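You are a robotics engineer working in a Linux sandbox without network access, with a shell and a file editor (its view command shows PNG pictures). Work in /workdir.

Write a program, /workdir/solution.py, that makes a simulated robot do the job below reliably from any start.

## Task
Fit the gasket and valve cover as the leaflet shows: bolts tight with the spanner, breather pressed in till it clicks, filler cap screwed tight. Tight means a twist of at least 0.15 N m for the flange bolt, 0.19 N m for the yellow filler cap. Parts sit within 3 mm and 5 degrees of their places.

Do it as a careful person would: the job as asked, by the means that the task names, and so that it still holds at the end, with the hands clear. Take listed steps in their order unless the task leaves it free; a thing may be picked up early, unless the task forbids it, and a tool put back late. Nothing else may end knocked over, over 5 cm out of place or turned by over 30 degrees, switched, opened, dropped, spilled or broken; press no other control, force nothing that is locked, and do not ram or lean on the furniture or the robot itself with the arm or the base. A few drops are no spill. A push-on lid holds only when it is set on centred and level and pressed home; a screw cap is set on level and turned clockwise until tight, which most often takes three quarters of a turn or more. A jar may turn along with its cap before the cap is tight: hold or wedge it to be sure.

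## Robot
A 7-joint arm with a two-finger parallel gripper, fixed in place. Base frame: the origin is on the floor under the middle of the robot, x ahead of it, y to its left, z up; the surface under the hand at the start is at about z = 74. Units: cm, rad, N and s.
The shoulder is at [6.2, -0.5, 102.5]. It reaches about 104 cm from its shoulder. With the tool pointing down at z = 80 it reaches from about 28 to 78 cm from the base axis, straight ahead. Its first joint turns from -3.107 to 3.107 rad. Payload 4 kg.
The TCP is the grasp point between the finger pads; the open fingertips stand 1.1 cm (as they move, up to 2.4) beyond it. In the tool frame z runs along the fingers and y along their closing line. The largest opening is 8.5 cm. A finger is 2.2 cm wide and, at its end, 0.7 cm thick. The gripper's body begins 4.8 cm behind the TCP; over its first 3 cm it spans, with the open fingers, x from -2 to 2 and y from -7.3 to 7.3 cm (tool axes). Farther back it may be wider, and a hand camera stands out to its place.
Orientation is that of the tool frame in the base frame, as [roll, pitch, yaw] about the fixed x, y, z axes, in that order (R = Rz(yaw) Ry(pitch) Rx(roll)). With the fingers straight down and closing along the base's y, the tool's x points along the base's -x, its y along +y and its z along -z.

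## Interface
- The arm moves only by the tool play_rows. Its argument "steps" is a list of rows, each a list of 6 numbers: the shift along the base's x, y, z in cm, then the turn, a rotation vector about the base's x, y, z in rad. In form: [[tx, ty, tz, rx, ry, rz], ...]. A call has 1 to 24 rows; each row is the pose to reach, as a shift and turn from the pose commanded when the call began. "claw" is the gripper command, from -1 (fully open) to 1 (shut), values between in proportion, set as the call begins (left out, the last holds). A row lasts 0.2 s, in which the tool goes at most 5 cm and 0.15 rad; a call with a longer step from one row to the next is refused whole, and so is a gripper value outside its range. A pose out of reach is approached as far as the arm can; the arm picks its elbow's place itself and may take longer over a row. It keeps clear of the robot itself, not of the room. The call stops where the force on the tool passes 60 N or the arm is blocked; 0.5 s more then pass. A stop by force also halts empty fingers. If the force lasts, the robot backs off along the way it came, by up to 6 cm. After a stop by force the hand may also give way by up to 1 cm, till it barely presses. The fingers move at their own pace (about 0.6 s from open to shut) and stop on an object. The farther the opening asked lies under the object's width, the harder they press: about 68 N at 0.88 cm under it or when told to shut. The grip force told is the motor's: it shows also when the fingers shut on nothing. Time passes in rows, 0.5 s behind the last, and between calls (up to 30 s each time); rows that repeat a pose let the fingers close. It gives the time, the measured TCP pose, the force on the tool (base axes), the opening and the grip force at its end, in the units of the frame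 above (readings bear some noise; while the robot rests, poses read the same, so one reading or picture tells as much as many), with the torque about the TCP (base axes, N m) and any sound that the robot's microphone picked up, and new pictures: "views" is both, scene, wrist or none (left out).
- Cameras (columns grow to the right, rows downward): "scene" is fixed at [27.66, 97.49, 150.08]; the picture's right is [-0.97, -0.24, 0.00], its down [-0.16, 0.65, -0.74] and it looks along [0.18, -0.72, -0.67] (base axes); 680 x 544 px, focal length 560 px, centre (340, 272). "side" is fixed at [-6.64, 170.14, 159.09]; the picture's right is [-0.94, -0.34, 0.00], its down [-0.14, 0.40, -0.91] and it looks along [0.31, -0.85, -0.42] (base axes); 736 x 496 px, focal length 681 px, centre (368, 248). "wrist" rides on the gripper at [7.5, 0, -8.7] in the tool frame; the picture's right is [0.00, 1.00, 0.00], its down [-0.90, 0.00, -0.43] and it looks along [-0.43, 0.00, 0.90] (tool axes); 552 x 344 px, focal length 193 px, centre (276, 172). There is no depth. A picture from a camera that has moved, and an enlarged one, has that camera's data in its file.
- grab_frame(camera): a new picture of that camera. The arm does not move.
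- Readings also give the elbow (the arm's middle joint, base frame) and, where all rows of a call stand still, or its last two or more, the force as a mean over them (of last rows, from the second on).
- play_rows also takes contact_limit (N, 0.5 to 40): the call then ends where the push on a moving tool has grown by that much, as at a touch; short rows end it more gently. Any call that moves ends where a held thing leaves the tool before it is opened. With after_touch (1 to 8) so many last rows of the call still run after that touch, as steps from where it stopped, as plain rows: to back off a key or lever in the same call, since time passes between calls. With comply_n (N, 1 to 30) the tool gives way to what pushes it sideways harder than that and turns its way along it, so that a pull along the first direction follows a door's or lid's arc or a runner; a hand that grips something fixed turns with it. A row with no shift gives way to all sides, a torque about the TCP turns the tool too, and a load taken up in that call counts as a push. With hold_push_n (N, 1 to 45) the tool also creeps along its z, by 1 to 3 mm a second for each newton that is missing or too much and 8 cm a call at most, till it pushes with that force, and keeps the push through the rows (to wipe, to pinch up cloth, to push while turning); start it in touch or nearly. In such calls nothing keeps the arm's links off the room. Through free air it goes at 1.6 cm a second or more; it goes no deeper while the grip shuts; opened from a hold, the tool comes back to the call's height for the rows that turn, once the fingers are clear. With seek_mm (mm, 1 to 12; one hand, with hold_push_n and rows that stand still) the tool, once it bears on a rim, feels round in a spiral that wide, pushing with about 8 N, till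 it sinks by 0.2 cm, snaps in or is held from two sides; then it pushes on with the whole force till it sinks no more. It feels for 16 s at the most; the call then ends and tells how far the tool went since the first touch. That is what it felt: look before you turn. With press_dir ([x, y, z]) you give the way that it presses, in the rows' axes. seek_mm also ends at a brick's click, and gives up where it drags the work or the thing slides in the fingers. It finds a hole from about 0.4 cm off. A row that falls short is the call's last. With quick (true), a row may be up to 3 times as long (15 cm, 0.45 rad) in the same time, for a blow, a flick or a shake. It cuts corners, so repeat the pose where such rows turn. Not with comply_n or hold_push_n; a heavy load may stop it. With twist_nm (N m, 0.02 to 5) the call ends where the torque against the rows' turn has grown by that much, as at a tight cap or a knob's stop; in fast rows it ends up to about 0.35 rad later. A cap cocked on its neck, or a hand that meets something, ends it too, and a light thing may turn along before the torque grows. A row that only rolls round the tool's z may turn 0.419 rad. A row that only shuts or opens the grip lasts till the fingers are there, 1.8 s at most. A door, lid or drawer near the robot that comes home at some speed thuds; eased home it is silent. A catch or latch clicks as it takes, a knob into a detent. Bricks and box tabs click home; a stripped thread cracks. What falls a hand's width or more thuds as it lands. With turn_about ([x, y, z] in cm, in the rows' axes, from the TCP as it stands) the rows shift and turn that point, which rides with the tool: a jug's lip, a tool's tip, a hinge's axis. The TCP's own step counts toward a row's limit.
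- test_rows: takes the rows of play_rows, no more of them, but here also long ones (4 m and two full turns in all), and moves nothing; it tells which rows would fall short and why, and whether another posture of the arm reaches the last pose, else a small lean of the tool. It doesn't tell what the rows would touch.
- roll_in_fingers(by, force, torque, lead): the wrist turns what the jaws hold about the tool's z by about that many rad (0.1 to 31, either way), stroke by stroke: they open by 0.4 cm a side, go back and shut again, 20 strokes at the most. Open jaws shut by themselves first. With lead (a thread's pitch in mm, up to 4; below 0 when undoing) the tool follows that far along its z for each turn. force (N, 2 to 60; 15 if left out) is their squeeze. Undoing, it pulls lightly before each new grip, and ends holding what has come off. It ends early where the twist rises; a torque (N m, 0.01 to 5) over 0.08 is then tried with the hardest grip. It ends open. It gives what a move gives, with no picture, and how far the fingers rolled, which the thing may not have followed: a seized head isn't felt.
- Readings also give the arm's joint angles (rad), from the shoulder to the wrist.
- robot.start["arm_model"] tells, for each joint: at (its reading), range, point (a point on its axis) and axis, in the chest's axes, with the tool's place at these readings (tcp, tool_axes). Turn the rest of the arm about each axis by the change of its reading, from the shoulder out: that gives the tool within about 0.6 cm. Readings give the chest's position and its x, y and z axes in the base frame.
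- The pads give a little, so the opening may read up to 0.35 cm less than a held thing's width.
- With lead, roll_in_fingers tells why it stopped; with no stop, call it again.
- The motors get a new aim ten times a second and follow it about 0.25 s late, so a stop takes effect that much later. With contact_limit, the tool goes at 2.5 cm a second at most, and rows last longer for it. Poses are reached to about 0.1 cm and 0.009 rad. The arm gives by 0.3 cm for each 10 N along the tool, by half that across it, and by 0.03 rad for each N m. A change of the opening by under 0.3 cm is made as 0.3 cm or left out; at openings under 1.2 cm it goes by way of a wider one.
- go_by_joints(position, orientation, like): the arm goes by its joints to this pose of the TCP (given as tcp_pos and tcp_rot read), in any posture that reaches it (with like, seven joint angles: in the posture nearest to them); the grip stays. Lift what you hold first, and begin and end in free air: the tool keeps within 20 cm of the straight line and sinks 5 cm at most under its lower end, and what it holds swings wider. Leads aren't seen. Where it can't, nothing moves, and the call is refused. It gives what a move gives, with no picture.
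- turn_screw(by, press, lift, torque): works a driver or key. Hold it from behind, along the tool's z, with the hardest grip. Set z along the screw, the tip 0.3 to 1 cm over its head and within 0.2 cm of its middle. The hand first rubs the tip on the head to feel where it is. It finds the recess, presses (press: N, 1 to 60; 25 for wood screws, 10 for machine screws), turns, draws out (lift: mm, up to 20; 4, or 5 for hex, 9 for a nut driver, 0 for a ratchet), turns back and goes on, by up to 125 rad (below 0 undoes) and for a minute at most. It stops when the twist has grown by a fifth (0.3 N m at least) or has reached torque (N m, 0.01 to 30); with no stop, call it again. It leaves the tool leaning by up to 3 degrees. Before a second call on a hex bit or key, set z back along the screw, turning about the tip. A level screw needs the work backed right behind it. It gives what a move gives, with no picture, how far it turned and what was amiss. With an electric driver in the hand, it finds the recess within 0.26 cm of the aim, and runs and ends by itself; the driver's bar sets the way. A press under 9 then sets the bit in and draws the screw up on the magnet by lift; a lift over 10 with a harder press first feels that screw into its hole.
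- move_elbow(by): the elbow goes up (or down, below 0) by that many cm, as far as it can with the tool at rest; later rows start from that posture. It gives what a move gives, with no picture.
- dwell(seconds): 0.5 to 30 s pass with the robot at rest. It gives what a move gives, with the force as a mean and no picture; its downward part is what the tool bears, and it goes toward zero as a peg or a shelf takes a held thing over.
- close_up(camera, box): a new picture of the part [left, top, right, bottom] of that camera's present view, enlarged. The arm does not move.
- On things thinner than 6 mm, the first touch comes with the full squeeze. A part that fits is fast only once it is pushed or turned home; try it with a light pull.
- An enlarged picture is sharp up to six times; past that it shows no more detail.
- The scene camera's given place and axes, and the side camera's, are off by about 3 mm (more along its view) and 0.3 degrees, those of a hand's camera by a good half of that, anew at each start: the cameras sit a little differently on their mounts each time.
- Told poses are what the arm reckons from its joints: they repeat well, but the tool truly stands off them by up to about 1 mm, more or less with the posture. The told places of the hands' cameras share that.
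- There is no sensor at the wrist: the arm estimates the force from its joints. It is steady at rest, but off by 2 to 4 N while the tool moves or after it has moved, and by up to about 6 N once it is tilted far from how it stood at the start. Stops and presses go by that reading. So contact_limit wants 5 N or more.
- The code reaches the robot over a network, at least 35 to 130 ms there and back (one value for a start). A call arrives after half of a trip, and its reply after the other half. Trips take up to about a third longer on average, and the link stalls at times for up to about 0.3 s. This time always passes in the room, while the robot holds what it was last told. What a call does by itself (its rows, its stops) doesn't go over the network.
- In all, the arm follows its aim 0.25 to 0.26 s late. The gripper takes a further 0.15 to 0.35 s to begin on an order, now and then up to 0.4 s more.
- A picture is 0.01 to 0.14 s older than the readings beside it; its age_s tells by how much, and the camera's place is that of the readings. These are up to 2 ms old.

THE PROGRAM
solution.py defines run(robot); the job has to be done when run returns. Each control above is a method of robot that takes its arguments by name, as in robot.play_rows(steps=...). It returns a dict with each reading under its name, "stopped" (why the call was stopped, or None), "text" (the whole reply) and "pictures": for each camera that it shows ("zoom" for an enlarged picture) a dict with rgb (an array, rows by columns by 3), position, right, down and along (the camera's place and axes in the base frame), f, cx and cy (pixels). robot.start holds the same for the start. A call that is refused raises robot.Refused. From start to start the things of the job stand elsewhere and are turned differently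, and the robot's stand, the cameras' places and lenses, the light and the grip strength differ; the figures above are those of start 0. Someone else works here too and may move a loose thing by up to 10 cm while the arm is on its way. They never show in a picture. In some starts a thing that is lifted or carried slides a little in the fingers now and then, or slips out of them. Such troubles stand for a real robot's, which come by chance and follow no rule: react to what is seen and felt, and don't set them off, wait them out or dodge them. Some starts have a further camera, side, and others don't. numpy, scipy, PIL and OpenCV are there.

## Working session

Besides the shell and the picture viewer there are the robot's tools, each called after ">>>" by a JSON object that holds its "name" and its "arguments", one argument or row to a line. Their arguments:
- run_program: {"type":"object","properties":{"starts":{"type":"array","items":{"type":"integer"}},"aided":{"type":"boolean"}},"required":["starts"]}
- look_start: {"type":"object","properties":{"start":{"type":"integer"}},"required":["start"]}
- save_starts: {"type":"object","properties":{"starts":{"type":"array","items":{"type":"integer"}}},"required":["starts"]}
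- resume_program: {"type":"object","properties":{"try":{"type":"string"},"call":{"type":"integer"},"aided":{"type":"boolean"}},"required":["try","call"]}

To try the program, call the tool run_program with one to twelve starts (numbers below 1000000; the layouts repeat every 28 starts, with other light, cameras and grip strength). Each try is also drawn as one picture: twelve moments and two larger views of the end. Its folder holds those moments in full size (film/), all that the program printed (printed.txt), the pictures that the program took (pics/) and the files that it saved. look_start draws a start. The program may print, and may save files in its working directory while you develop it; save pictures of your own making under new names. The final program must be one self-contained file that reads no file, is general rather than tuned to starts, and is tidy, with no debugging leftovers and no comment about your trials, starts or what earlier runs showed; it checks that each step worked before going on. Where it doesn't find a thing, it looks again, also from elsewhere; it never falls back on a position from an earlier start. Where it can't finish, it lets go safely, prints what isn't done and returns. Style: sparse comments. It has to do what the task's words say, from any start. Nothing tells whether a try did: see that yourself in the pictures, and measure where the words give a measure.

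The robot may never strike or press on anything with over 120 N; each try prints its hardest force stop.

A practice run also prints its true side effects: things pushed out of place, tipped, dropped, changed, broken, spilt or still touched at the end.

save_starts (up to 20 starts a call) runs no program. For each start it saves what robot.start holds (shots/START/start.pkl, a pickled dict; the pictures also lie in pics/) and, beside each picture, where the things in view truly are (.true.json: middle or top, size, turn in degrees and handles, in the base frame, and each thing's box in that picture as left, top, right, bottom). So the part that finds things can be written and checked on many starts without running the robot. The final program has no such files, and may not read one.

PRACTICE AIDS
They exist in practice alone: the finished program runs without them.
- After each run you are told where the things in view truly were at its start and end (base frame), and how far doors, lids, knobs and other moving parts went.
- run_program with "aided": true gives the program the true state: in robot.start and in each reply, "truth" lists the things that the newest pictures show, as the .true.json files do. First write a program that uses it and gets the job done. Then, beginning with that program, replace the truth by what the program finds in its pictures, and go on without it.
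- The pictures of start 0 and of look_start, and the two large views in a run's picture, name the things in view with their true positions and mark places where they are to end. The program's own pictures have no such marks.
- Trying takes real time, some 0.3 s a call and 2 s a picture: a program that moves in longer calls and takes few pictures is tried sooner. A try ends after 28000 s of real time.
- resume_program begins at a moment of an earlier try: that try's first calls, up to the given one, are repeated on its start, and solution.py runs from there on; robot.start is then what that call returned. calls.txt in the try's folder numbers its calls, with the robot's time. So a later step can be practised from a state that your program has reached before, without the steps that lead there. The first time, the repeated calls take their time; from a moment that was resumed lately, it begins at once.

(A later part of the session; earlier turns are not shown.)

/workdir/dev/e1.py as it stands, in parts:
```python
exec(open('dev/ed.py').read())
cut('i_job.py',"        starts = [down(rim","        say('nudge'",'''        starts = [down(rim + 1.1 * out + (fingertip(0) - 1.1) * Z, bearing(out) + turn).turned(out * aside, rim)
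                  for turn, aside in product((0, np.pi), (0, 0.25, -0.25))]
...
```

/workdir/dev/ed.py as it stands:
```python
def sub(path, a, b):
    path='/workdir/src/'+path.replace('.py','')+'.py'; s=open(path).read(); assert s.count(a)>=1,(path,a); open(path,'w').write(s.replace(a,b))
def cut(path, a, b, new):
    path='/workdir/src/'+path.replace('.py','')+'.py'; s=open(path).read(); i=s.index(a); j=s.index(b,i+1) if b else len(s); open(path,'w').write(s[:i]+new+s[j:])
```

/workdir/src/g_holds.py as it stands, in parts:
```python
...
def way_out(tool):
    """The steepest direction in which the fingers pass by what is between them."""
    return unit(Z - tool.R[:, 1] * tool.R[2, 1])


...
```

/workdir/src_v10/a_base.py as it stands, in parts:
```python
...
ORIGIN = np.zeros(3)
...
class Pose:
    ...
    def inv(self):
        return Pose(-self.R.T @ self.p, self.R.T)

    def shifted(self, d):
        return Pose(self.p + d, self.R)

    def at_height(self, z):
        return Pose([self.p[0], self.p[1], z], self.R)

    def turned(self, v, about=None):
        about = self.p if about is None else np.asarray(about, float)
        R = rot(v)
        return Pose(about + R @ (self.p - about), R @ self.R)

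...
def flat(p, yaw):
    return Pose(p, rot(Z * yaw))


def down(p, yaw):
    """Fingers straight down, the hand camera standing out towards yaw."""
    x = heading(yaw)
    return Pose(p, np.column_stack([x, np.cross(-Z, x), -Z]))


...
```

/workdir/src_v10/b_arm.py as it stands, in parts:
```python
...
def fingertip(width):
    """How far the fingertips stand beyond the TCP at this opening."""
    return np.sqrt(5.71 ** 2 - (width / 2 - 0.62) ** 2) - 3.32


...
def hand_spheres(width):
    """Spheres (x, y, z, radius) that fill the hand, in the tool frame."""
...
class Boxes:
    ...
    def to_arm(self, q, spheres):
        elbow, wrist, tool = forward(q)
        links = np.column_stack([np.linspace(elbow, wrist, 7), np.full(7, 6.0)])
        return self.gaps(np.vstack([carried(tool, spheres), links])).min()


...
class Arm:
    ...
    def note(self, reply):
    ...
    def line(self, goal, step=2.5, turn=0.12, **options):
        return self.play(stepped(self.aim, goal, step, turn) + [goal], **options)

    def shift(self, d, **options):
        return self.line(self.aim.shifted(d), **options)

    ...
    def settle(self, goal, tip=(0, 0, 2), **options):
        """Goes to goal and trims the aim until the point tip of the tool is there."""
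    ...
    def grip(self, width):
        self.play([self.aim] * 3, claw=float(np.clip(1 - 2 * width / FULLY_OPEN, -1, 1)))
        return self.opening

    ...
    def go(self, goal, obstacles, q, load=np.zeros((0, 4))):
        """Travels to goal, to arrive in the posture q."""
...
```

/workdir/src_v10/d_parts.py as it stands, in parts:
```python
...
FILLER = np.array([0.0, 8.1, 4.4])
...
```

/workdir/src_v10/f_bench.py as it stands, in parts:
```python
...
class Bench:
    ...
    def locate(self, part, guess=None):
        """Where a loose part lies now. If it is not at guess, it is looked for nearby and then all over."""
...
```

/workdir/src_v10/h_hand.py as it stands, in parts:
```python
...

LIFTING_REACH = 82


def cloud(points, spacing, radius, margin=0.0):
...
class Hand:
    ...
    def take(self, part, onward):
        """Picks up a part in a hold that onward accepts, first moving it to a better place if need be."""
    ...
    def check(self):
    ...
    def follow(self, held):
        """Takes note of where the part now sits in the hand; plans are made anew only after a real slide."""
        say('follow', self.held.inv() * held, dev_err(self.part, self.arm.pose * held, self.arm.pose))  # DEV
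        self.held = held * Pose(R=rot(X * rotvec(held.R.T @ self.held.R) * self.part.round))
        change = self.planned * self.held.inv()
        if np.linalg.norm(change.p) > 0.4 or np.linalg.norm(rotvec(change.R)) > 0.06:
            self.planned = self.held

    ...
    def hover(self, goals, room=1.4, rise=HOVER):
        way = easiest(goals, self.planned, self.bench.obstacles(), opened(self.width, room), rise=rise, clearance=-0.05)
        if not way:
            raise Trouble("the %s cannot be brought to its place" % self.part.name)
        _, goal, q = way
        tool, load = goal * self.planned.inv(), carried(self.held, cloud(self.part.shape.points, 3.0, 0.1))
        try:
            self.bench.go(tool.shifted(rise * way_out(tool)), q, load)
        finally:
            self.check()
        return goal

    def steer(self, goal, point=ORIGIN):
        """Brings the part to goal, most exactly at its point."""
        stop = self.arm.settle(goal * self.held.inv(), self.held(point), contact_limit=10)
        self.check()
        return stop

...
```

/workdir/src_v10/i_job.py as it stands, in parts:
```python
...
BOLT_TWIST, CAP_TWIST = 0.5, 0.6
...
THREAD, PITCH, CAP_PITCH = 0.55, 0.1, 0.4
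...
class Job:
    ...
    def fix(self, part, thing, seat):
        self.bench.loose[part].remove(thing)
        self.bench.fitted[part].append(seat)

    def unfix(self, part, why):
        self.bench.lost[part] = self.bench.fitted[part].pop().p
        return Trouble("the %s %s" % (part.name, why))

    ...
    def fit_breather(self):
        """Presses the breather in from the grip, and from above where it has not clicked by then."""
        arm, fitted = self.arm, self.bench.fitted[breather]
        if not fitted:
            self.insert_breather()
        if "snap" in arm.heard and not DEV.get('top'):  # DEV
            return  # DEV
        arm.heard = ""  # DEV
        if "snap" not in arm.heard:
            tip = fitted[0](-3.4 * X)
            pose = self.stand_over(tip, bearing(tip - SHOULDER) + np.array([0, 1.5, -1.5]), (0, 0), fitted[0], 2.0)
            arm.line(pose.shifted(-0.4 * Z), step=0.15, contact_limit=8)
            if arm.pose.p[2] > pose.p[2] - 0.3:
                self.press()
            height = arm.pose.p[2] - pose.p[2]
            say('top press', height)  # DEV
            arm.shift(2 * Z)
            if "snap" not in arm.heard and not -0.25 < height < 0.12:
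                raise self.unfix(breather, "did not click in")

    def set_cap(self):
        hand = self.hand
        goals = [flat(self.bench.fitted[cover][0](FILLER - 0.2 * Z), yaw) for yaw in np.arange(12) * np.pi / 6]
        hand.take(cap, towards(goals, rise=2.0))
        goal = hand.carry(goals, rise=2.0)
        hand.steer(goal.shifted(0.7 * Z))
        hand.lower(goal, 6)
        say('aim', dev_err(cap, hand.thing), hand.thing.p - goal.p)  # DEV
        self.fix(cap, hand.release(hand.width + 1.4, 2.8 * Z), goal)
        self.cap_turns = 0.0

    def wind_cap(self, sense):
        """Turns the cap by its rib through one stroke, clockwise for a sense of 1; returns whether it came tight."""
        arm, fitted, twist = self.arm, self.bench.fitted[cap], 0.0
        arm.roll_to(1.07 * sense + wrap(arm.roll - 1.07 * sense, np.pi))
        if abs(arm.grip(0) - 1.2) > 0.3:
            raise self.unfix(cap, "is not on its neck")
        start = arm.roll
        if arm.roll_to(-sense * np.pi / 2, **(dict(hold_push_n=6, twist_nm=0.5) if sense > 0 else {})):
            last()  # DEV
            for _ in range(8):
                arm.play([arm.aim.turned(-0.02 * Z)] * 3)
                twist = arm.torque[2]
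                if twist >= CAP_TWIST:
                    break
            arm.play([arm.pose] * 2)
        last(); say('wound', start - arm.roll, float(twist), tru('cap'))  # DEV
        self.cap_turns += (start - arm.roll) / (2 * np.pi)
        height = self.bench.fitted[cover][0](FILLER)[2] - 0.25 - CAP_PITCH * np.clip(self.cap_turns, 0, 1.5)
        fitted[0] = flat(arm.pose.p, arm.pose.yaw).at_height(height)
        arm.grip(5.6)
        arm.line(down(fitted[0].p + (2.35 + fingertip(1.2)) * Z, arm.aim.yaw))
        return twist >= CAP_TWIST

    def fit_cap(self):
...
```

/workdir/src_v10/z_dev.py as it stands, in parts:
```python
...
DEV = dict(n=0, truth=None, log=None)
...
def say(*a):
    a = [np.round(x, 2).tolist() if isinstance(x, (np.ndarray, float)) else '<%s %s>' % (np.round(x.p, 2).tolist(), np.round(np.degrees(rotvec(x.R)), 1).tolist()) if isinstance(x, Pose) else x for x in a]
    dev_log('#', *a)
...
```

```bash
cd /workdir && cat > /tmp/e5.py <<'EOF'
exec(open('dev/ed.py').read())
sub('i_job.py', """    def set_cap(self):
        hand = self.hand
        goals = [flat(self.bench.fitted[cover][0](FILLER - 0.2 * Z), yaw) for yaw in np.arange(12) * np.pi / 6]
""", """    def cap_at(self, yaw):
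        \"\"\"The cap on its neck, as far down as it has been turned.\"\"\"
        sunk = 0.2 + CAP_PITCH * np.clip(self.cap_turns, 0, 1.5)
        return flat(self.bench.fitted[cover][0](FILLER - sunk * Z), yaw)

    def cap_sits(self):
        \"\"\"Looks whether a cap that was lost at its neck sits level on it, and takes note.\"\"\"
        bench, neck = self.bench, self.cap_at(0).p
        if np.linalg.norm((bench.lost.get(cap, ORIGIN) - neck)[:2]) < 3:
            thing = bench.locate(cap)
            say('cap sits?', thing.p - neck, thing.R[:, 2])  # DEV
            if np.linalg.norm((thing.p - neck)[:2]) < 0.5 and thing.p[2] < neck[2] + 0.4 and thing.R[2, 2] > np.cos(0.12):
                self.fix(cap, thing, self.cap_at(thing.yaw))
        return bool(bench.fitted[cap])

    def set_cap(self):
        hand, self.cap_turns = self.hand, 0.0
        goals = [self.cap_at(yaw) for yaw in np.arange(12) * np.pi / 6]
""")
sub('i_job.py', """2.8 * Z), goal)
        self.cap_turns = 0.0
""", """2.8 * Z), goal)
""")
sub('i_job.py', """        height = self.bench.fitted[cover][0](FILLER)[2] - 0.25 - CAP_PITCH * np.clip(self.cap_turns, 0, 1.5)
        fitted[0] = flat(arm.pose.p, arm.pose.yaw).at_height(height)
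        arm.grip(5.6)
        arm.line(down(fitted[0].p + (2.35 + fingertip(1.2)) * Z, arm.aim.yaw))
        return twist >= CAP_TWIST
""", """        fitted[0] = flat(arm.pose.p, arm.pose.yaw).at_height(self.cap_at(0).p[2])
        arm.grip(5.6)
        arm.shift(Z)
        arm.aim = arm.aim.at_height(arm.pose.p[2])
        arm.settle(down(fitted[0].p + (2.35 + fingertip(1.2)) * Z, arm.aim.yaw))
        return twist >= CAP_TWIST
""")
sub('i_job.py', """        if not fitted:
            self.set_cap()
""", """        if not self.cap_sits():
            self.set_cap()
""")
EOF
python3 /tmp/e5.py; grep -n "def fit_cap" -A18 src/i_job.py; cat exp/none.py; cat dev/sum.py
```

```text
495:    def fit_cap(self):
496-        arm, fitted = self.arm, self.bench.fitted[cap]
497-        if not self.cap_sits():
498-            self.set_cap()
499-        first = bearing(fitted[0].p - SHOULDER) + 1.07
500-        yaw = first + wrap(fitted[0].yaw - first, np.pi)
501-        if arm.settle(self.stand_over(fitted[0].p + 2.35 * Z, [yaw], (1.2, 5.6), fitted[0], 1.8), contact_limit=10):
502-            raise self.unfix(cap, "does not sit level")
503-        if not any(self.wind_cap(1) for _ in range(7)):
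504-            raise self.unfix(cap, "does not come tight")
505-        if self.cap_turns < 0.5:
506-            for _ in range(3):
507-                self.wind_cap(-1)
508-            raise self.unfix(cap, "went on askew")
509-        arm.shift(2.2 * Z)
510-
511-    def stand_clear(self):
512-        self.bench.look(self.bench.top([-10, 0, 0]), 42, self.bench.head.yaw)
513-

import re,glob,sys
for f in sorted(glob.glob('/workdir/runs/%03d_*/log.txt'%int(sys.argv[1])),key=lambda x:int(x.split('start')[1].split('/')[0])):
    L=open(f).read().split('\n');step=None;tw={};cap=None;pr=[];n={}
    for l in L:
        if l.startswith('MARK'): step=re.match(r'\d*',l.split()[1]).group() or step
        if l.startswith('# stroke'): tw[step]=eval(l[l.rindex('['):])[-1];n[step]=n.get(step,0)+1
        if l.startswith('# wound'): cap=(cap or [0,0]);cap=[cap[0]+float(l.split()[2]),float(l.split()[3])]
        if l.startswith('# pressed'): pr.append('click' if 'snap' in l else 'none')
    t='\n'.join(L)
    print(f.split('/')[-2][9:],list(tw.values()),list(n.values()),'cap',cap and (round(cap[0]/6.28,2),cap[1]),pr,*[k+str(t.count('# '+k)) for k in ('BINDS','SEEK','rake','nudge','felt','aside') if '# '+k in t],re.findall(r'cpu (\d+)',t)[-1])
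```

```bash
cd /workdir && cat > /tmp/e6.py <<'EOF'
exec(open('dev/ed.py').read())
cut('i_job.py', "    def cap_at(self, yaw):", "        hand.take(cap, towards", '''    def cap_at(self, yaw, turns=0.0):
        return flat(self.bench.fitted[cover][0](FILLER - (0.2 + CAP_PITCH * np.clip(turns, 0, 1.5)) * Z), yaw)

    def cap_sits(self):
        """Looks whether a cap that was left or lost at its neck sits level on it, and takes note."""
        bench, neck = self.bench, self.cap_at(0).p
        places = [pose.p for pose in bench.loose[cap]] + [bench.lost.get(cap, ORIGIN)]
        if min(np.linalg.norm((place - neck)[:2]) for place in places) < 3:
            thing = bench.locate(cap, *bench.loose[cap])
            say('cap sits?', thing.p - neck, thing.R[:, 2])  # DEV
            if np.linalg.norm((thing.p - neck)[:2]) < 0.5 and thing.p[2] < neck[2] + 0.4 and thing.R[2, 2] > np.cos(0.12):
                self.fix(cap, thing, self.cap_at(thing.yaw, self.cap_turns))
        return bool(bench.fitted[cap])

    def set_cap(self):
        hand = self.hand
        goals = [self.cap_at(yaw) for yaw in np.arange(12) * np.pi / 6]
''')
sub('i_job.py', """2.8 * Z), goal)
""", """2.8 * Z), goal)
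        self.cap_turns = 0.0
""")
sub('i_job.py', "self.cap_at(0).p[2])", "self.cap_at(0, self.cap_turns).p[2])")
EOF
python3 /tmp/e6.py; sed -n '/def cap_at/,/def fit_cap/p' src/i_job.py | grep -v DEV
cat > exp/capfault.py <<'EOF'

_wind = Job.wind_cap
def _faulty(self, sense):
    DEV['winds'] = DEV.get('winds', 0) + 1
    if DEV['winds'] == DEV.setdefault('at', int(DEV['rng'].integers(1, 5))):
        self.arm.grip(0)
        raise self.unfix(cap, "INJECTED")
    return _wind(self, sense)
Job.wind_cap = _faulty
EOF
./build.sh exp/none.py; timeout 300 dev/mk.sh 3 | cut -c1-200;  ./build.sh exp/capfault.py
```

```text
    def cap_at(self, yaw, turns=0.0):
        return flat(self.bench.fitted[cover][0](FILLER - (0.2 + CAP_PITCH * np.clip(turns, 0, 1.5)) * Z), yaw)

    def cap_sits(self):
        """Looks whether a cap that was left or lost at its neck sits level on it, and takes note."""
        bench, neck = self.bench, self.cap_at(0).p
        places = [pose.p for pose in bench.loose[cap]] + [bench.lost.get(cap, ORIGIN)]
        if min(np.linalg.norm((place - neck)[:2]) for place in places) < 3:
            thing = bench.locate(cap, *bench.loose[cap])
            if np.linalg.norm((thing.p - neck)[:2]) < 0.5 and thing.p[2] < neck[2] + 0.4 and thing.R[2, 2] > np.cos(0.12):
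                self.fix(cap, thing, self.cap_at(thing.yaw, self.cap_turns))
        return bool(bench.fitted[cap])

    def set_cap(self):
        hand = self.hand
        goals = [self.cap_at(yaw) for yaw in np.arange(12) * np.pi / 6]
        hand.take(cap, towards(goals, rise=2.0))
        goal = hand.carry(goals, rise=2.0)
        hand.steer(goal.shifted(0.7 * Z))
        hand.lower(goal, 6)
        self.fix(cap, hand.release(hand.width + 1.4, 2.8 * Z), goal)
        self.cap_turns = 0.0

    def wind_cap(self, sense):
        """Turns the cap by its rib through one stroke, clockwise for a sense of 1; returns whether it came tight."""
        arm, fitted, twist = self.arm, self.bench.fitted[cap], 0.0
        arm.roll_to(1.07 * sense + wrap(arm.roll - 1.07 * sense, np.pi))
        if abs(arm.grip(0) - 1.2) > 0.3:
            raise self.unfix(cap, "is not on its neck")
        start = arm.roll
        if arm.roll_to(-sense * np.pi / 2, **(dict(hold_push_n=6, twist_nm=0.5) if sense > 0 else {})):
            for _ in range(8):
                arm.play([arm.aim.turned(-0.02 * Z)] * 3)
                twist = arm.torque[2]
                if twist >= CAP_TWIST:
                    break
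            arm.play([arm.pose] * 2)
        self.cap_turns += (start - arm.roll) / (2 * np.pi)
        fitted[0] = flat(arm.pose.p, arm.pose.yaw).at_height(self.cap_at(0, self.cap_turns).p[2])
        arm.grip(5.6)
        arm.shift(Z)
        arm.aim = arm.aim.at_height(arm.pose.p[2])
        arm.settle(down(fitted[0].p + (2.35 + fingertip(1.2)) * Z, arm.aim.yaw))
        return twist >= CAP_TWIST

    def fit_cap(self):
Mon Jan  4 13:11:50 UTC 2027
3 ok calls 506 sim 778 cpu 55 aside cover 24 True [ 1.61 28.12  0.  ] | slow lay the cover 16 | aside bolt 24 True [-14.14 -12.36   0.66] | aside bolt 24 True [-10.61   3.07   0.66] | aside bolt 24 Tr
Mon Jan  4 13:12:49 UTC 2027
```

>>> {"name": "run_program", "arguments": {
  "starts": [120,121,122,123,124,125,126,127,128,129,130,143]
}}

```text
start 120: the program ran to its end; ended at 2086 s after 770 calls; force stops 0; side effects: none; picture: runs/048_start120/film.png
truly, at the start (base frame, cm): cork gasket middle [61.0, -20.5, 75.5], turned -90.0 degrees; small valve cover middle [66.9, 46.0, 76.7], turned -103.0 degrees; flange bolt middle [45.0, -3.9, 74.5], turned -117.0 degrees; flange bolt middle [58.7, -5.6, 74.5], turned 132.0 degrees; flange bolt middle [51.5, -1.0, 74.5], turned 143.0 degrees; flange bolt middle [48.7, 6.8, 74.5], turned 111.0 degrees; breather valve middle [47.3, 16.7, 74.9], turned 90.0 degrees; yellow filler cap middle [48.3, 23.9, 75.7], turned -4.0 degrees; combination spanner middle [44.5, -17.0, 75.8], turned -90.0 degrees
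truly, at the end (base frame, cm): cork gasket middle [61.9, 10.1, 81.9], turned -90.0 degrees; small valve cover middle [61.9, 10.0, 84.8], turned -90.0 degrees; flange bolt middle [55.6, 19.5, 83.8], turned -14.0 degrees; flange bolt middle [55.6, 0.5, 83.8], turned 63.0 degrees; flange bolt middle [68.4, 4.5, 83.8], turned 134.0 degrees; flange bolt middle [68.4, 15.5, 83.8], turned -77.0 degrees; breather valve middle [62.0, 1.5, 87.2], turned -57.0 degrees; yellow filler cap middle [61.9, 18.2, 87.3], turned 1.0 degrees; combination spanner middle [44.5, -17.1, 75.8], turned -90.0 degrees
DONE 2 the gasket does not lie on its seat; 14 the filler cap INJECTED

start 121: the program ran to its end; ended at 995 s after 412 calls; force stops 0; side effects: vc bolt on the floor; picture: runs/048_start121/film.png
truly, at the start (base frame, cm): cork gasket middle [71.0, -15.5, 75.5], turned -90.0 degrees; small valve cover middle [74.4, 41.1, 76.7], turned 8.0 degrees; flange bolt middle [54.5, 39.5, 74.7], turned 43.0 degrees; flange bolt middle [53.8, 44.7, 74.5], turned -100.0 degrees; flange bolt middle [46.9, 38.9, 74.4], turned -91.0 degrees; flange bolt middle [60.1, 26.1, 74.5], turned -144.0 degrees; breather valve middle [51.2, 55.5, 74.9], turned 102.0 degrees; yellow filler cap middle [50.4, 26.1, 75.7], turned -125.0 degrees; combination spanner middle [54.5, -12.0, 75.8], turned -90.0 degrees
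truly, at the end (base frame, cm): cork gasket middle [72.0, 15.0, 82.0], turned -90.0 degrees; small valve cover middle [72.0, 15.1, 84.8], turned -90.0 degrees; flange bolt middle [54.5, 39.5, 74.7], turned 43.0 degrees; flange bolt middle [35.4, 103.2, 0.5], turned 102.0 degrees; flange bolt middle [65.6, 24.5, 83.8], turned 122.0 degrees; flange bolt middle [60.1, 26.1, 74.5], turned -144.0 degrees; breather valve middle [51.2, 55.5, 74.9], turned 102.0 degrees; yellow filler cap middle [50.4, 26.1, 75.7], turned -125.0 degrees; combination spanner middle [54.5, -12.0, 75.8], turned -90.0 degrees
FAILED at put in bolt 2 5 the bolt slipped out of the fingers; 5 the bolt was not found; 5 the bolt was not found

start 122: the program ran to its end; ended at 2067 s after 788 calls; force stops 0; side effects: none; picture: runs/048_start122/film.png
truly, at the start (base frame, cm): cork gasket middle [66.0, -15.5, 75.5], turned -90.0 degrees; small valve cover middle [69.7, 50.2, 76.7], turned 105.0 degrees; flange bolt middle [69.4, 32.4, 74.5], turned 151.0 degrees; flange bolt middle [54.1, 18.4, 74.5], turned 93.0 degrees; flange bolt middle [54.4, 5.0, 74.5], turned -172.0 degrees; flange bolt middle [54.3, 32.4, 74.5], turned 78.0 degrees; breather valve middle [55.1, 24.9, 74.9], turned 123.0 degrees; yellow filler cap middle [52.3, 49.0, 75.7], turned 26.0 degrees
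truly, at the end (base frame, cm): cork gasket middle [66.9, 15.0, 81.9], turned -90.0 degrees; small valve cover middle [66.9, 14.9, 84.8], turned -90.0 degrees; flange bolt middle [73.4, 9.5, 83.8], turned 93.0 degrees; flange bolt middle [60.6, 5.5, 83.8], turned 44.0 degrees; flange bolt middle [73.4, 20.5, 83.8], turned -85.0 degrees; flange bolt middle [60.6, 24.5, 83.8], turned -57.0 degrees; breather valve middle [66.9, 6.4, 87.2], turned -71.0 degrees; yellow filler cap middle [66.9, 23.1, 87.3], turned 60.0 degrees; combination spanner middle [49.5, -12.0, 75.8], turned -90.0 degrees
DONE 6 the bolt slipped out of the fingers; 8 the spanner slipped out of the fingers; 14 the filler cap INJECTED

start 123: the program ran to its end; ended at 1956 s after 688 calls; force stops 0; side effects: none; picture: runs/048_start123/film.png
truly, at the start (base frame, cm): cork gasket middle [56.0, -15.5, 75.5], turned -90.0 degrees; small valve cover middle [58.2, 48.8, 76.7], turned 75.0 degrees; flange bolt middle [47.0, 16.0, 74.9], turned -163.0 degrees; flange bolt middle [35.5, 36.7, 74.5], turned 160.0 degrees; flange bolt middle [43.5, 28.8, 74.5], turned 118.0 degrees; flange bolt middle [33.2, 29.6, 74.5], turned -86.0 degrees; breather valve middle [38.2, 25.7, 74.9], turned 114.0 degrees; yellow filler cap middle [38.6, 48.4, 75.7], turned -91.0 degrees; combination spanner middle [39.5, -12.0, 75.8], turned -90.0 degrees
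truly, at the end (base frame, cm): cork gasket middle [57.0, 15.0, 81.9], turned -90.0 degrees; small valve cover middle [57.0, 15.0, 84.8], turned -90.0 degrees; flange bolt middle [63.4, 9.5, 83.8], turned 73.0 degrees; flange bolt middle [63.4, 20.5, 83.8], turned 105.0 degrees; flange bolt middle [50.6, 5.5, 83.8], turned 109.0 degrees; flange bolt middle [50.6, 24.5, 83.8], turned -71.0 degrees; breather valve middle [56.9, 6.5, 87.3], turned -90.0 degrees; yellow filler cap middle [57.0, 23.2, 87.3], turned 0.0 degrees; combination spanner middle [39.6, -12.0, 75.8], turned -90.0 degrees
DONE 14 the filler cap INJECTED

start 124: the program ran to its end; ended at 2155 s after 809 calls; force stops 0; side effects: none; picture: runs/048_start124/film.png
truly, at the start (base frame, cm): cork gasket middle [61.0, -15.5, 75.5], turned -90.0 degrees; small valve cover middle [62.6, 52.1, 76.7], turned -99.0 degrees; flange bolt middle [50.7, 13.1, 74.5], turned -162.0 degrees; flange bolt middle [52.0, 33.3, 74.5], turned -174.0 degrees; flange bolt middle [50.7, 4.8, 74.5], turned -19.0 degrees; flange bolt middle [49.3, -15.8, 74.5], turned -107.0 degrees; breather valve middle [39.5, 25.9, 74.9], turned 58.0 degrees; yellow filler cap middle [42.8, 54.8, 75.7], turned -13.0 degrees; combination spanner middle [44.5, -12.0, 75.8], turned -90.0 degrees
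truly, at the end (base frame, cm): cork gasket middle [62.0, 14.9, 81.9], turned -90.0 degrees; small valve cover middle [62.0, 15.0, 84.8], turned -90.0 degrees; flange bolt middle [55.6, 24.5, 83.8], turned -46.0 degrees; flange bolt middle [68.4, 9.5, 83.8], turned 59.0 degrees; flange bolt middle [55.6, 5.5, 83.8], turned -85.0 degrees; flange bolt middle [68.4, 20.5, 83.8], turned -100.0 degrees; breather valve middle [62.0, 6.5, 87.2], turned -105.0 degrees; yellow filler cap middle [62.0, 23.2, 87.3], turned 0.0 degrees; combination spanner middle [44.6, -12.1, 75.8], turned -90.0 degrees
DONE 14 the filler cap is no longer where it was; 14 the filler cap INJECTED

start 125: the program ran to its end; ended at 1856 s after 652 calls; force stops 0; side effects: none; picture: runs/048_start125/film.png
truly, at the start (base frame, cm): cork gasket middle [56.0, -15.5, 75.5], turned -90.0 degrees; small valve cover middle [58.8, 44.1, 76.7], turned 89.0 degrees; flange bolt middle [47.6, 32.4, 74.5], turned 76.0 degrees; flange bolt middle [41.4, 34.1, 74.7], turned -53.0 degrees; flange bolt middle [45.9, 48.0, 74.5], turned -176.0 degrees; flange bolt middle [43.0, 3.7, 74.5], turned 177.0 degrees; breather valve middle [33.9, 16.1, 74.9], turned 1.0 degrees; yellow filler cap middle [36.6, 42.3, 75.7], turned 74.0 degrees
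truly, at the end (base frame, cm): cork gasket middle [57.0, 15.0, 81.9], turned -90.0 degrees; small valve cover middle [56.9, 14.9, 84.8], turned -90.0 degrees; flange bolt middle [63.4, 9.5, 83.8], turned 143.0 degrees; flange bolt middle [50.6, 5.5, 83.8], turned 39.0 degrees; flange bolt middle [50.6, 24.5, 83.8], turned -52.0 degrees; flange bolt middle [63.4, 20.5, 83.8], turned 128.0 degrees; breather valve middle [56.9, 6.4, 87.2], turned -90.0 degrees; yellow filler cap middle [56.9, 23.1, 87.3], turned 60.0 degrees; combination spanner middle [39.5, -12.1, 75.8], turned -90.0 degrees
DONE 14 the filler cap INJECTED

start 126: the program ran to its end; ended at 1878 s after 663 calls; force stops 0; side effects: none; picture: runs/048_start126/film.png
truly, at the start (base frame, cm): cork gasket middle [28.6, -57.6, 75.5], turned -135.0 degrees; small valve cover middle [74.0, -18.3, 76.7], turned -45.0 degrees; flange bolt middle [63.6, -23.4, 74.5], turned 61.0 degrees; flange bolt middle [37.9, -35.8, 74.9], turned 142.0 degrees; flange bolt middle [53.9, -12.2, 74.7], turned -1.0 degrees; flange bolt middle [36.8, -18.9, 74.5], turned -154.0 degrees; breather valve middle [43.9, -26.4, 74.9], turned -144.0 degrees; yellow filler cap middle [65.4, 4.6, 75.7], turned -63.0 degrees; combination spanner middle [19.4, -43.5, 75.8], turned -135.0 degrees
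truly, at the end (base frame, cm): cork gasket middle [50.9, -36.7, 81.9], turned -135.0 degrees; small valve cover middle [50.8, -36.8, 84.8], turned -135.0 degrees; flange bolt middle [39.7, -39.0, 83.8], turned -20.0 degrees; flange bolt middle [51.6, -45.2, 83.8], turned 29.0 degrees; flange bolt middle [59.3, -37.4, 83.8], turned -123.0 degrees; flange bolt middle [53.1, -25.5, 83.8], turned -66.0 degrees; breather valve middle [44.8, -42.8, 87.2], turned -138.0 degrees; yellow filler cap middle [56.6, -31.0, 87.3], turned 0.0 degrees; combination spanner middle [19.5, -43.7, 75.8], turned -135.0 degrees
DONE 14 the filler cap INJECTED

start 127: the program ran to its end; ended at 2121 s after 779 calls; force stops 0; side effects: none; picture: runs/048_start127/film.png
truly, at the start (base frame, cm): cork gasket middle [65.9, -10.2, 75.5], turned -91.0 degrees; small valve cover middle [69.0, 43.7, 76.7], turned 179.0 degrees; flange bolt middle [48.7, 4.9, 74.5], turned -155.0 degrees; flange bolt middle [42.9, 47.7, 74.5], turned 91.0 degrees; flange bolt middle [53.2, 11.0, 74.5], turned -22.0 degrees; flange bolt middle [49.2, 32.6, 74.5], turned -152.0 degrees; breather valve middle [51.2, 36.8, 75.0], turned -109.0 degrees; yellow filler cap middle [55.1, 20.5, 75.7], turned 13.0 degrees; combination spanner middle [49.5, -7.0, 75.8], turned -90.0 degrees
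truly, at the end (base frame, cm): cork gasket middle [67.0, 20.0, 81.9], turned -90.0 degrees; small valve cover middle [67.0, 20.0, 84.8], turned -90.0 degrees; flange bolt middle [73.4, 25.5, 83.8], turned -49.0 degrees; flange bolt middle [60.6, 29.5, 83.8], turned -1.0 degrees; flange bolt middle [60.6, 10.5, 83.8], turned -102.0 degrees; flange bolt middle [73.4, 14.5, 83.8], turned -168.0 degrees; breather valve middle [67.0, 11.5, 87.2], turned -101.0 degrees; yellow filler cap middle [67.0, 28.2, 87.3], turned -143.0 degrees; combination spanner middle [49.6, -7.1, 75.8], turned -90.0 degrees
DONE 2 the gasket slipped out of the fingers; 6 the bolt slipped out of the fingers; 14 the filler cap INJECTED

start 128: the program ran to its end; ended at 1951 s after 661 calls; force stops 0; side effects: none; picture: runs/048_start128/film.png
truly, at the start (base frame, cm): cork gasket middle [56.0, -25.5, 75.5], turned -90.0 degrees; small valve cover middle [60.2, 42.2, 76.7], turned -88.0 degrees; flange bolt middle [44.9, 24.7, 74.5], turned -122.0 degrees; flange bolt middle [37.4, 20.5, 74.5], turned 66.0 degrees; flange bolt middle [43.9, 17.6, 74.5], turned 121.0 degrees; flange bolt middle [46.8, -9.4, 74.5], turned -175.0 degrees; breather valve middle [53.2, 24.4, 74.9], turned -135.0 degrees; yellow filler cap middle [38.2, 34.0, 75.7], turned -163.0 degrees; combination spanner middle [39.5, -22.0, 75.8], turned -90.0 degrees
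truly, at the end (base frame, cm): cork gasket middle [57.0, 4.9, 81.9], turned -90.0 degrees; small valve cover middle [57.0, 5.0, 84.8], turned -90.0 degrees; flange bolt middle [50.6, -4.5, 83.8], turned 43.0 degrees; flange bolt middle [50.6, 14.5, 83.8], turned 38.0 degrees; flange bolt middle [63.4, 10.5, 83.8], turned 120.0 degrees; flange bolt middle [63.4, -0.5, 83.8], turned -128.0 degrees; breather valve middle [57.0, -3.5, 87.2], turned -105.0 degrees; yellow filler cap middle [57.0, 13.2, 87.3], turned -1.0 degrees; combination spanner middle [39.5, -22.1, 75.8], turned -90.0 degrees
DONE 7 the bolt slipped out of the fingers; 14 the filler cap slipped out of the fingers; 14 the filler cap INJECTED

start 129: the program ran to its end; ended at 1817 s after 642 calls; force stops 0; side effects: none; picture: runs/048_start129/film.png
truly, at the start (base frame, cm): cork gasket middle [61.0, -5.5, 75.5], turned -90.0 degrees; small valve cover middle [58.6, 56.7, 76.7], turned -76.0 degrees; flange bolt middle [75.9, 38.1, 74.5], turned 113.0 degrees; flange bolt middle [49.1, 3.2, 74.5], turned 154.0 degrees; flange bolt middle [51.2, 13.9, 74.5], turned 117.0 degrees; flange bolt middle [41.7, 40.1, 74.5], turned -142.0 degrees; breather valve middle [50.0, 24.6, 74.9], turned -102.0 degrees; yellow filler cap middle [41.3, 53.9, 75.7], turned 1.0 degrees; combination spanner middle [44.5, -2.0, 75.8], turned -90.0 degrees
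truly, at the end (base frame, cm): cork gasket middle [62.0, 24.9, 81.9], turned -90.0 degrees; small valve cover middle [62.0, 24.9, 84.8], turned -90.0 degrees; flange bolt middle [68.4, 30.5, 83.8], turned 74.0 degrees; flange bolt middle [55.6, 15.5, 83.8], turned -31.0 degrees; flange bolt middle [68.4, 19.5, 83.8], turned 119.0 degrees; flange bolt middle [55.6, 34.5, 83.8], turned 38.0 degrees; breather valve middle [61.9, 16.4, 87.2], turned -78.0 degrees; yellow filler cap middle [62.0, 33.1, 87.3], turned 0.0 degrees; combination spanner middle [44.5, -2.1, 75.8], turned -90.0 degrees
DONE 14 the filler cap INJECTED

start 130: the program ran to its end; ended at 2041 s after 726 calls; force stops 0; side effects: none; picture: runs/048_start130/film.png
truly, at the start (base frame, cm): cork gasket middle [7.4, -78.8, 75.5], turned -135.0 degrees; small valve cover middle [63.0, -32.7, 76.7], turned -131.0 degrees; flange bolt middle [14.2, -39.7, 74.5], turned -131.0 degrees; flange bolt middle [24.2, -42.8, 74.5], turned 147.0 degrees; flange bolt middle [-0.9, -71.2, 74.5], turned 74.0 degrees; flange bolt middle [4.8, -52.8, 74.5], turned 116.0 degrees; breather valve middle [43.6, -49.1, 74.9], turned 114.0 degrees; yellow filler cap middle [40.4, -34.3, 75.7], turned 85.0 degrees
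truly, at the end (base frame, cm): cork gasket middle [29.7, -58.0, 81.9], turned -135.0 degrees; small valve cover middle [29.7, -58.0, 84.8], turned -135.0 degrees; flange bolt middle [18.5, -60.2, 83.8], turned -37.0 degrees; flange bolt middle [30.3, -66.4, 83.8], turned -38.0 degrees; flange bolt middle [38.1, -58.6, 83.8], turned -123.0 degrees; flange bolt middle [31.9, -46.7, 83.8], turned -91.0 degrees; breather valve middle [23.7, -64.0, 87.3], turned 154.0 degrees; yellow filler cap middle [35.6, -52.2, 87.3], turned 0.0 degrees; combination spanner middle [-1.9, -64.8, 75.8], turned -134.0 degrees
DONE 3 the cover is no longer where it was; 14 the filler cap INJECTED

start 143: the program ran to its end; ended at 2458 s after 914 calls; force stops 0; side effects: none; picture: runs/048_start143/film.png
truly, at the start (base frame, cm): cork gasket middle [66.0, -5.5, 75.5], turned -90.0 degrees; small valve cover middle [68.7, 53.0, 76.7], turned 71.0 degrees; flange bolt middle [51.3, 12.5, 74.5], turned -114.0 degrees; flange bolt middle [53.7, 58.8, 74.5], turned -152.0 degrees; flange bolt middle [55.9, 26.4, 74.5], turned -175.0 degrees; flange bolt middle [52.7, 37.8, 74.5], turned 167.0 degrees; breather valve middle [54.1, 47.1, 74.9], turned -180.0 degrees; yellow filler cap middle [43.8, 39.5, 75.7], turned -80.0 degrees; combination spanner middle [49.5, -2.0, 75.8], turned -90.0 degrees
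truly, at the end (base frame, cm): cork gasket middle [67.0, 25.0, 81.9], turned -90.0 degrees; small valve cover middle [67.0, 25.0, 84.8], turned -90.0 degrees; flange bolt middle [60.6, 15.5, 83.8], turned 64.0 degrees; flange bolt middle [73.4, 30.5, 83.8], turned -114.0 degrees; flange bolt middle [73.4, 19.5, 83.8], turned 149.0 degrees; flange bolt middle [60.6, 34.5, 83.8], turned 25.0 degrees; breather valve middle [67.0, 16.5, 87.2], turned -89.0 degrees; yellow filler cap middle [67.0, 33.2, 87.3], turned -150.0 degrees; combination spanner middle [49.5, -2.1, 75.8], turned -90.0 degrees
DONE 4 the bolt slipped out of the fingers; 5 the bolt slipped out of the fingers; 14 the filler cap INJECTED
```

```bash
cd /workdir; python3 dev/sum.py 48; grep -h "cap sits" runs/048_*/log.txt
```

```text
120 [0.58, 0.89, 0.93, 0.74] [2, 3, 3, 3] cap (1.5, 0.6) ['click'] nudge3 aside3 102
121 [] [] cap None [] 116
122 [0.67, 1.01, 0.82, 0.92] [3, 3, 2, 3] cap (1.5, 1.0) ['click'] aside5 125
123 [0.78, 0.76, 0.65, 1.08] [2, 3, 3, 3] cap (1.5, 0.83) ['click'] aside2 88
124 [0.63, 0.8, 0.67, 1.03] [3, 3, 2, 5] cap (1.5, 1.06) ['click'] felt2 aside4 110
125 [0.72, 0.68, 0.65, 0.74] [3, 3, 2, 3] cap (1.5, 0.71) ['click'] aside1 82
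126 [0.68, 0.8, 0.9, 0.85] [2, 3, 3, 3] cap (1.5, 0.76) ['click'] aside2 87
127 [0.59, 0.96, 0.74, 0.56] [2, 3, 3, 2] cap (1.48, 0.62) ['click'] aside3 107
128 [0.56, 0.96, 0.73, 0.81] [2, 3, 3, 2] cap (1.5, 1.05) ['click'] aside1 92
129 [0.55, 0.88, 0.8, 0.86] [3, 2, 3, 3] cap (1.5, 1.03) ['click'] aside1 96
130 [0.64, 0.62, 0.86, 0.58] [2, 3, 2, 3] cap (1.5, 0.85) ['click'] felt1 aside3 125
143 [0.71, 0.74, 0.71, 0.89] [2, 3, 2, 3] cap (1.5, 1.0) ['click'] felt1 aside7 137
# cap sits? [0.27, 0.12, -0.15] [-0.11, -0.0, 0.99]
# cap sits? [0.11, 0.15, -0.29] [-0.06, -0.04, 1.0]
# cap sits? [0.04, 0.01, -0.14] [-0.03, 0.02, 1.0]
# cap sits? [0.02, 0.1, -0.19] [-0.02, -0.0, 1.0]
# cap sits? [0.12, 0.09, -0.12] [-0.08, 0.01, 1.0]
# cap sits? [0.07, 0.06, -0.17] [-0.01, -0.01, 1.0]
# cap sits? [0.12, 0.08, -0.43] [-0.06, -0.01, 1.0]
# cap sits? [0.11, 0.1, -0.05] [-0.08, -0.02, 1.0]
# cap sits? [0.06, 0.09, -0.12] [-0.04, 0.0, 1.0]
# cap sits? [-0.02, 0.18, -0.57] [-0.0, -0.03, 1.0]
# cap sits? [0.16, 0.1, -0.72] [-0.02, -0.01, 1.0]
# cap sits? [0.12, 0.1, -0.12] [-0.06, -0.04, 1.0]
```

```bash
cd /workdir && sed -i 's/thing.R\[2, 2\] > np.cos(0.12)/thing.R[2, 2] > np.cos(0.2)/' src/i_job.py; W=260 dev/lg.sh 48_121 5 5r . | grep -v PIC | sed 's/\[.mean force[^]]*\].\]//' | tail -22; grep -h "left the tool" runs/04[38]_*/log.txt runs/032_*/log.txt | grep -v "^#" | awk '{print $3}' | sort | uniq -c
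```

```text
MARK 5 163 put in bolt 2 cpu 51
164 471.8 play {} [65.52, 24.52, 95.25] [3.14, 0.002, 0.038] F [-0.9, -0.4, 1.6] T [-0.07, -0.15, 0.22] o 1.56 0.1   lift/go q [0.391, 0.904, 0.003, 0.74, -0.003, 1.499, -0.349]
165 474.5 go_b {} [49.13, 40.5, 84.51] [3.138, -0.141, 0.756] F [-0.4, 0.3, 0.8] T [-0.14, -0.1, 0.15] o 1.56 0.1   swing/go q [0.752, 0.759, -0.003, 1.415, 0.007, 0.826, -0.002]
# measure bolt 1 0.98 0.0 bol?
167 478.5 go_b {} [46.43, 37.92, 80.71] [3.14, -0.592, 0.754] F [-2.4, 0.6, 0.2] T [-0.23, -0.33, 0.07] o 1.56 0.2   swing/go q [0.752, 0.67, 0.003, 2.079, 0.01, -0.199, -0.009]
# measure bolt 2 0.96 0.0 bol?
# rest 0.02 False bol?
169 480.4 play {'claw': 0.38} [46.43, 37.92, 80.69] [3.14, -0.592, 0.754] F [-2.4, 0.5, 0.3] T [-0.23, -0.33, 0.08] o 2.65 0.2   grip/grasp q [0.752, 0.67, 0.003, 2.077, 0.01, -0.197, -0.009]
170 483.5 go_b {} [49.13, 41.99, 83.2] [2.855, -0.103, 1.709] F [-2.3, -0.2, 0.8] T [-0.09, -0.27, 0.16] o 2.65 0.1   swing/go q [0.82, 0.731, -0.003, 1.574, 0.195, 0.559, 0.719]
171 486.5 go_b {} [51.82, 46.0, 85.57] [3.14, 0.311, 2.539] F [-1.8, 0.3, 1.6] T [-0.23, -0.18, 0.18] o 2.65 0.0   swing/go q [0.92, 0.965, -0.03, 0.977, 0.36, 1.21, 1.475]
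172 487.6 play {} [51.85, 46.03, 80.52] [3.14, 0.311, 2.539] F [-0.6, 0.7, 0.8] T [-0.22, 0.0, 0.29] o 2.65 0.2   go/go q [0.922, 1.025, -0.024, 1.021, 0.372, 1.114, 1.436]
# grasp bolt 23 0.8 2.62 <[-0.85, 0.0, 1.85] [0.0, 157.1, -0.0]>
# hover <[-0.04, 0.01, -0.0] [-0.0, 0.0, 0.0]> 0.86
174 490.1 play {'contact_limit': 10} [51.82, 46.06, 76.59] [3.14, 0.311, 2.539] F [-0.1, -0.8, 0.7] T [-0.08, 0.01, 0.19] o 2.65 0.1   settle/grasp q [0.923, 1.077, -0.021, 1.04, 0.384, 1.044, 1.408]
175 491.7 play {'claw': 1.0} [51.82, 46.05, 76.64] [3.14, 0.311, 2.539] F [0.0, -0.9, 1.7] T [-0.12, -0.06, 0.19] o 1.33 72.9   grip/grasp q [0.923, 1.077, -0.021, 1.04, 0.384, 1.044, 1.408]
177 494.3 play {'contact_limit': 25} [51.8, 46.04, 80.56] [3.14, 0.311, 2.539] F [-0.6, -1.5, -0.9] T [-0.02, -0.09, 0.13] o 1.33 72.8   lift/grasp q [0.918, 1.023, -0.031, 1.023, 0.379, 1.114, 1.431]
178 496.3 play {} [51.76, 46.05, 90.59] [3.14, 0.311, 2.539] F [-1.8, 1.6, 0.1] T [-0.42, -0.21, 0.12] o 0.0 58.2 stopped in row 5: the held thing left the tool ['heard: thud'] lift/go q [0.922, 0.92, -0.028, 0.906, 0.344, 1.319, 1.513]
PRINT put in bolt 2: the bolt slipped out of the fingers
# TROUBLE put in bolt 2 the bolt slipped out of the fingers
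179 497.9 play {'claw': 0.72} [51.76, 46.05, 90.6] [3.14, 0.311, 2.539] F [-1.6, 1.5, 0.1] T [-0.4, -0.19, 0.12] o 1.21 0.1  ['mean force: [-1.75, 1.5, 0.06]', 'heard: thud, thud'] grip/let_go q [0.922, 0.92, -0.028, 0.906, 0.344, 1.319, 1.513]
180 499.9 play {'contact_limit': 25} [51.77, 46.01, 93.57] [3.14, 0.311, 2.539] F [-1.0, 0.5, 0.5] T [-0.15, 0.02, 0.07] o 1.21 0.0   let_go/attempt q [0.92, 0.899, -0.033, 0.853, 0.342, 1.389, 1.536]
MARK 5r 180 put in bolt 2 cpu 53
     12 go_b
     18 play
```

View /workdir/runs/048_start121/film.png

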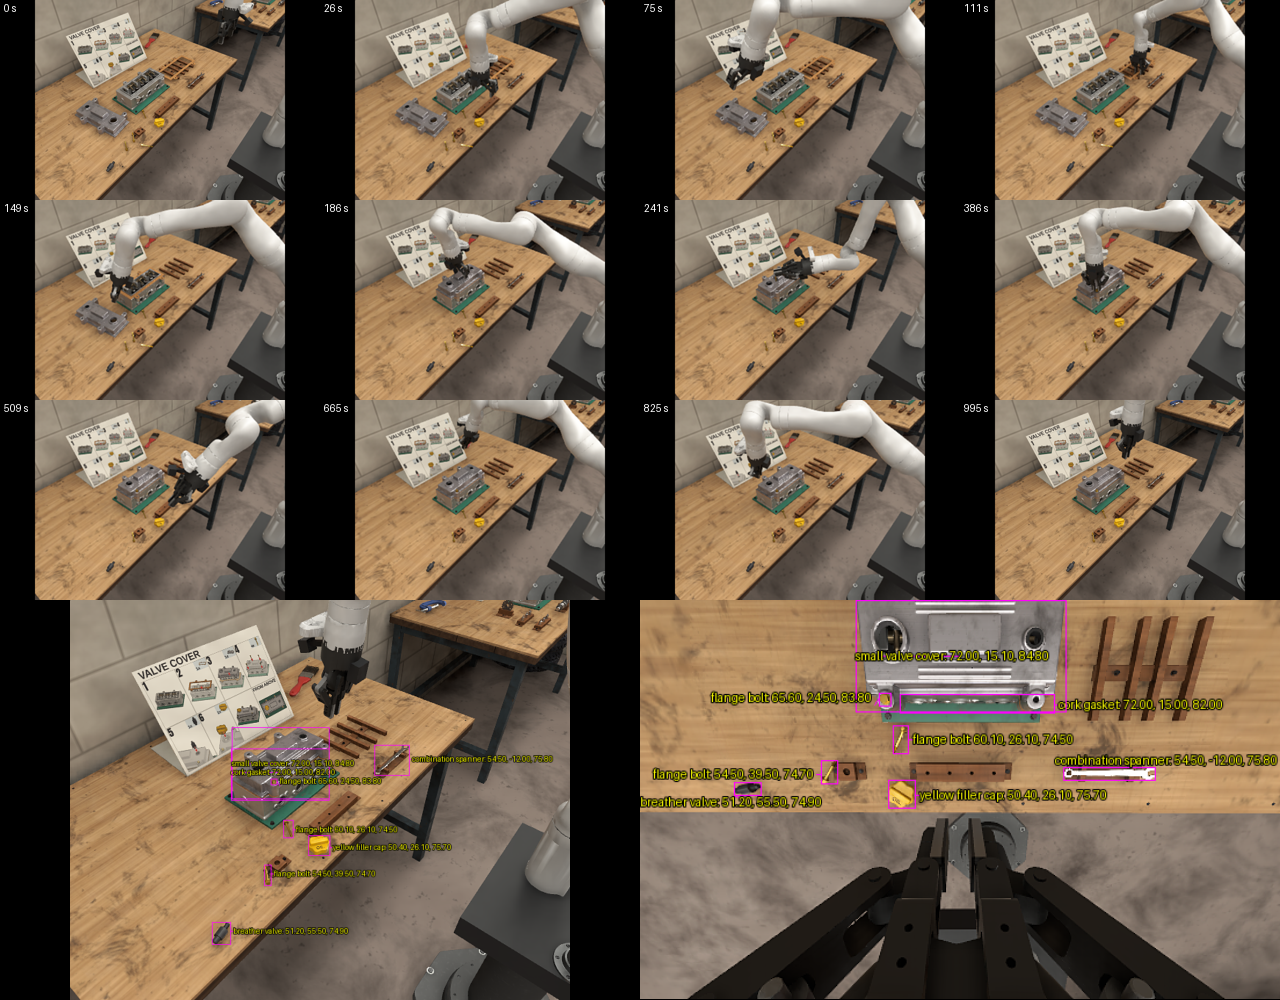

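```bash
cd /workdir && sed -n '/^def way_out/,$p' src/g_holds.py; ls pics | head; ls dev/*.png | head -30
```

```text
def way_out(tool):
    """The steepest direction in which the fingers pass by what is between them."""
    return unit(Z - tool.R[:, 1] * tool.R[2, 1])


def ease(pose, obstacles, widths, rise=HOVER, clearance=0.04):
    """How awkward it is to come down to pose, and the posture above it; None if it cannot be done."""
    if pose.R[2, 2] > 0.1 or abs(pose.R[2, 1]) > 0.85:
        return None
    spheres, up = np.vstack([hand_spheres(round(w, 1)) for w in widths]), way_out(pose)
    needed = clearance + 0.6 * ramp(spheres[:, 2], 0.0, -7.0)
    tips = spheres[spheres[:, 2] > 0]
    if obstacles.gaps(carried(pose, tips)).min() < clearance:
        return None
    gaps = obstacles.gaps(carried(pose, spheres)) - needed
    q = posture(pose) if gaps.min() >= 0 else None
    above = None if q is None else follow(q, between(pose, pose.shifted(rise * up), 2))
    if above is None or obstacles.to_arm(q, HAND_BODY) < 0.6 or obstacles.to_arm(above, spheres) < 0.3:
        return None
    passing = min(obstacles.gaps(carried(pose.shifted(d * up), tips)).min() for d in (0.35, rise / 2))
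    tight = max(1.0 - gaps[spheres[:, 2] < -2].min(), 0) + 4 * max(0.35 - passing, 0)
    return (max(awkwardness(q), awkwardness(above)) + tight, above) if passing > min(clearance, 0) else None


def easiest(goals, held, obstacles, widths, **options):
    """The goal to which a held thing is brought most easily, as (cost, goal, posture above it); or None."""
    ways = [(ease(goal * held.inv(), obstacles, widths, **options), goal) for goal in goals]
    return min(((way[0], goal, way[1]) for way, goal in ways if way), key=lambda w: w[0], default=None)


def choose_hold(holds, thing, obstacles, onward, **options):
    """The best of the holds as (cost, hold, posture above it), or None; onward gives a hold's later cost, or None."""
    best, feasible = None, 0
    for hold in holds:
        if best and hold.cost >= best[0] or feasible > 15:
            break
        way = ease(thing * hold.tool, obstacles, (hold.width, hold.gape), **options)
        later = way and onward(hold, obstacles)
        feasible += later is not None
        if later is not None and (not best or hold.cost + way[0] + later < best[0]):
            best = hold.cost + way[0] + later, hold, way[1]
    return best


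def within_grasp(holds, thing, obstacles):
    return any(ease(thing * hold.tool, obstacles, (hold.width, hold.gape)) for hold in holds)


def touches(points):
    """Tool poses that rest the shut fingertips on any of the points, the most upright first."""
    tilts = [ORIGIN] + [lean * heading(k * np.pi / 4) for lean in (0.2, 0.45, 0.75) for k in range(8)]
    for tilt, point, k in product(tilts, points, range(12)):
        pose = down(ORIGIN, bearing(point) + k * np.pi / 6).turned(tilt)
        tips = pose(hand_spheres(0)[:, :3]) - 0.33 * Z
        yield pose.shifted(point - tips[tips[:, 2] < tips[:, 2].min() + 0.1].mean(0))


def upright_at(point):
    return [Pose(point, rot(Z * a) @ UPRIGHT) for a in np.radians(np.arange(0, 360, 15))]
dev/m0.png
dev/m1.png
dev/m2.png
dev/m3.png
dev/m4.png
dev/v.png
dev/v1.png
dev/v2.png
```

```bash
cd /workdir && cat > /tmp/e7.py <<'EOF'
exec(open('dev/ed.py').read())
sub('h_hand.py', """        try:
            self.bench.go(tool.shifted(rise * way_out(tool)), q, load)
""", """        try:
            self.leave_edge(goal, load)
            self.bench.go(tool.shifted(rise * way_out(tool)), q, load)
""")
sub('h_hand.py', """    def steer(self, goal, point=ORIGIN):
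""", '''    def leave_edge(self, goal, load):
        """Takes a small part well in from the bench's edge while it is still low."""
        arm, top, obstacles = self.arm, self.bench.top, self.bench.obstacles()
        if self.part.size > 10 or np.linalg.norm((goal.p - self.thing.p)[:2]) < 3:
            return
        spheres, poses, q = np.vstack([hand_spheres(round(self.width, 1)), load]), [], arm.q
        for d in np.arange(1.0, WELL_IN - top.inv()(self.thing.p)[0]):
            pose = arm.aim.shifted(d * top.R[:, 0])
            q = follow(q, [pose], 0.15)
            if q is None or obstacles.to_arm(q, spheres) < 1.2:
                break
            poses.append(pose)
        say('inwards', len(poses), top.inv()(self.thing.p))  # DEV
        if len(poses) > 2:
            arm.line(poses[-1], step=1.5)
            self.check()

    def steer(self, goal, point=ORIGIN):
''')
sub('h_hand.py', "LIFTING_REACH = 82\n", "LIFTING_REACH = 82\nWELL_IN = -8  # along the cylinder head's x\n")
EOF
python3 /tmp/e7.py; grep -n "say\|keep" dev/mock.py | head; ./build.sh exp/none.py; timeout 400 dev/mk.sh 9 4 | cut -c1-260; ls runs | head -12
```

```text
6:def say(*a):
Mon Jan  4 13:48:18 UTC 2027
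4 ok calls 409 sim 698 cpu 33 aside bolt 24 True [-14.27  -1.96   0.66] | aside bolt 24 True [-9.91 12.84  0.66] | aside bolt 24 True [-10.2   -1.36   0.66]
9 ok calls 512 sim 689 cpu 29 aside bolt 24 True [-18.77  23.31   0.66] | aside bolt 24 True [-10.49  12.12   0.66] | slow tighten bolt 1 13
003_start1
004_start1
005_start1
006_start1
006_start16
006_start18
006_start21
006_start6
006_start9
007_start16
008_start13
008_start16
```

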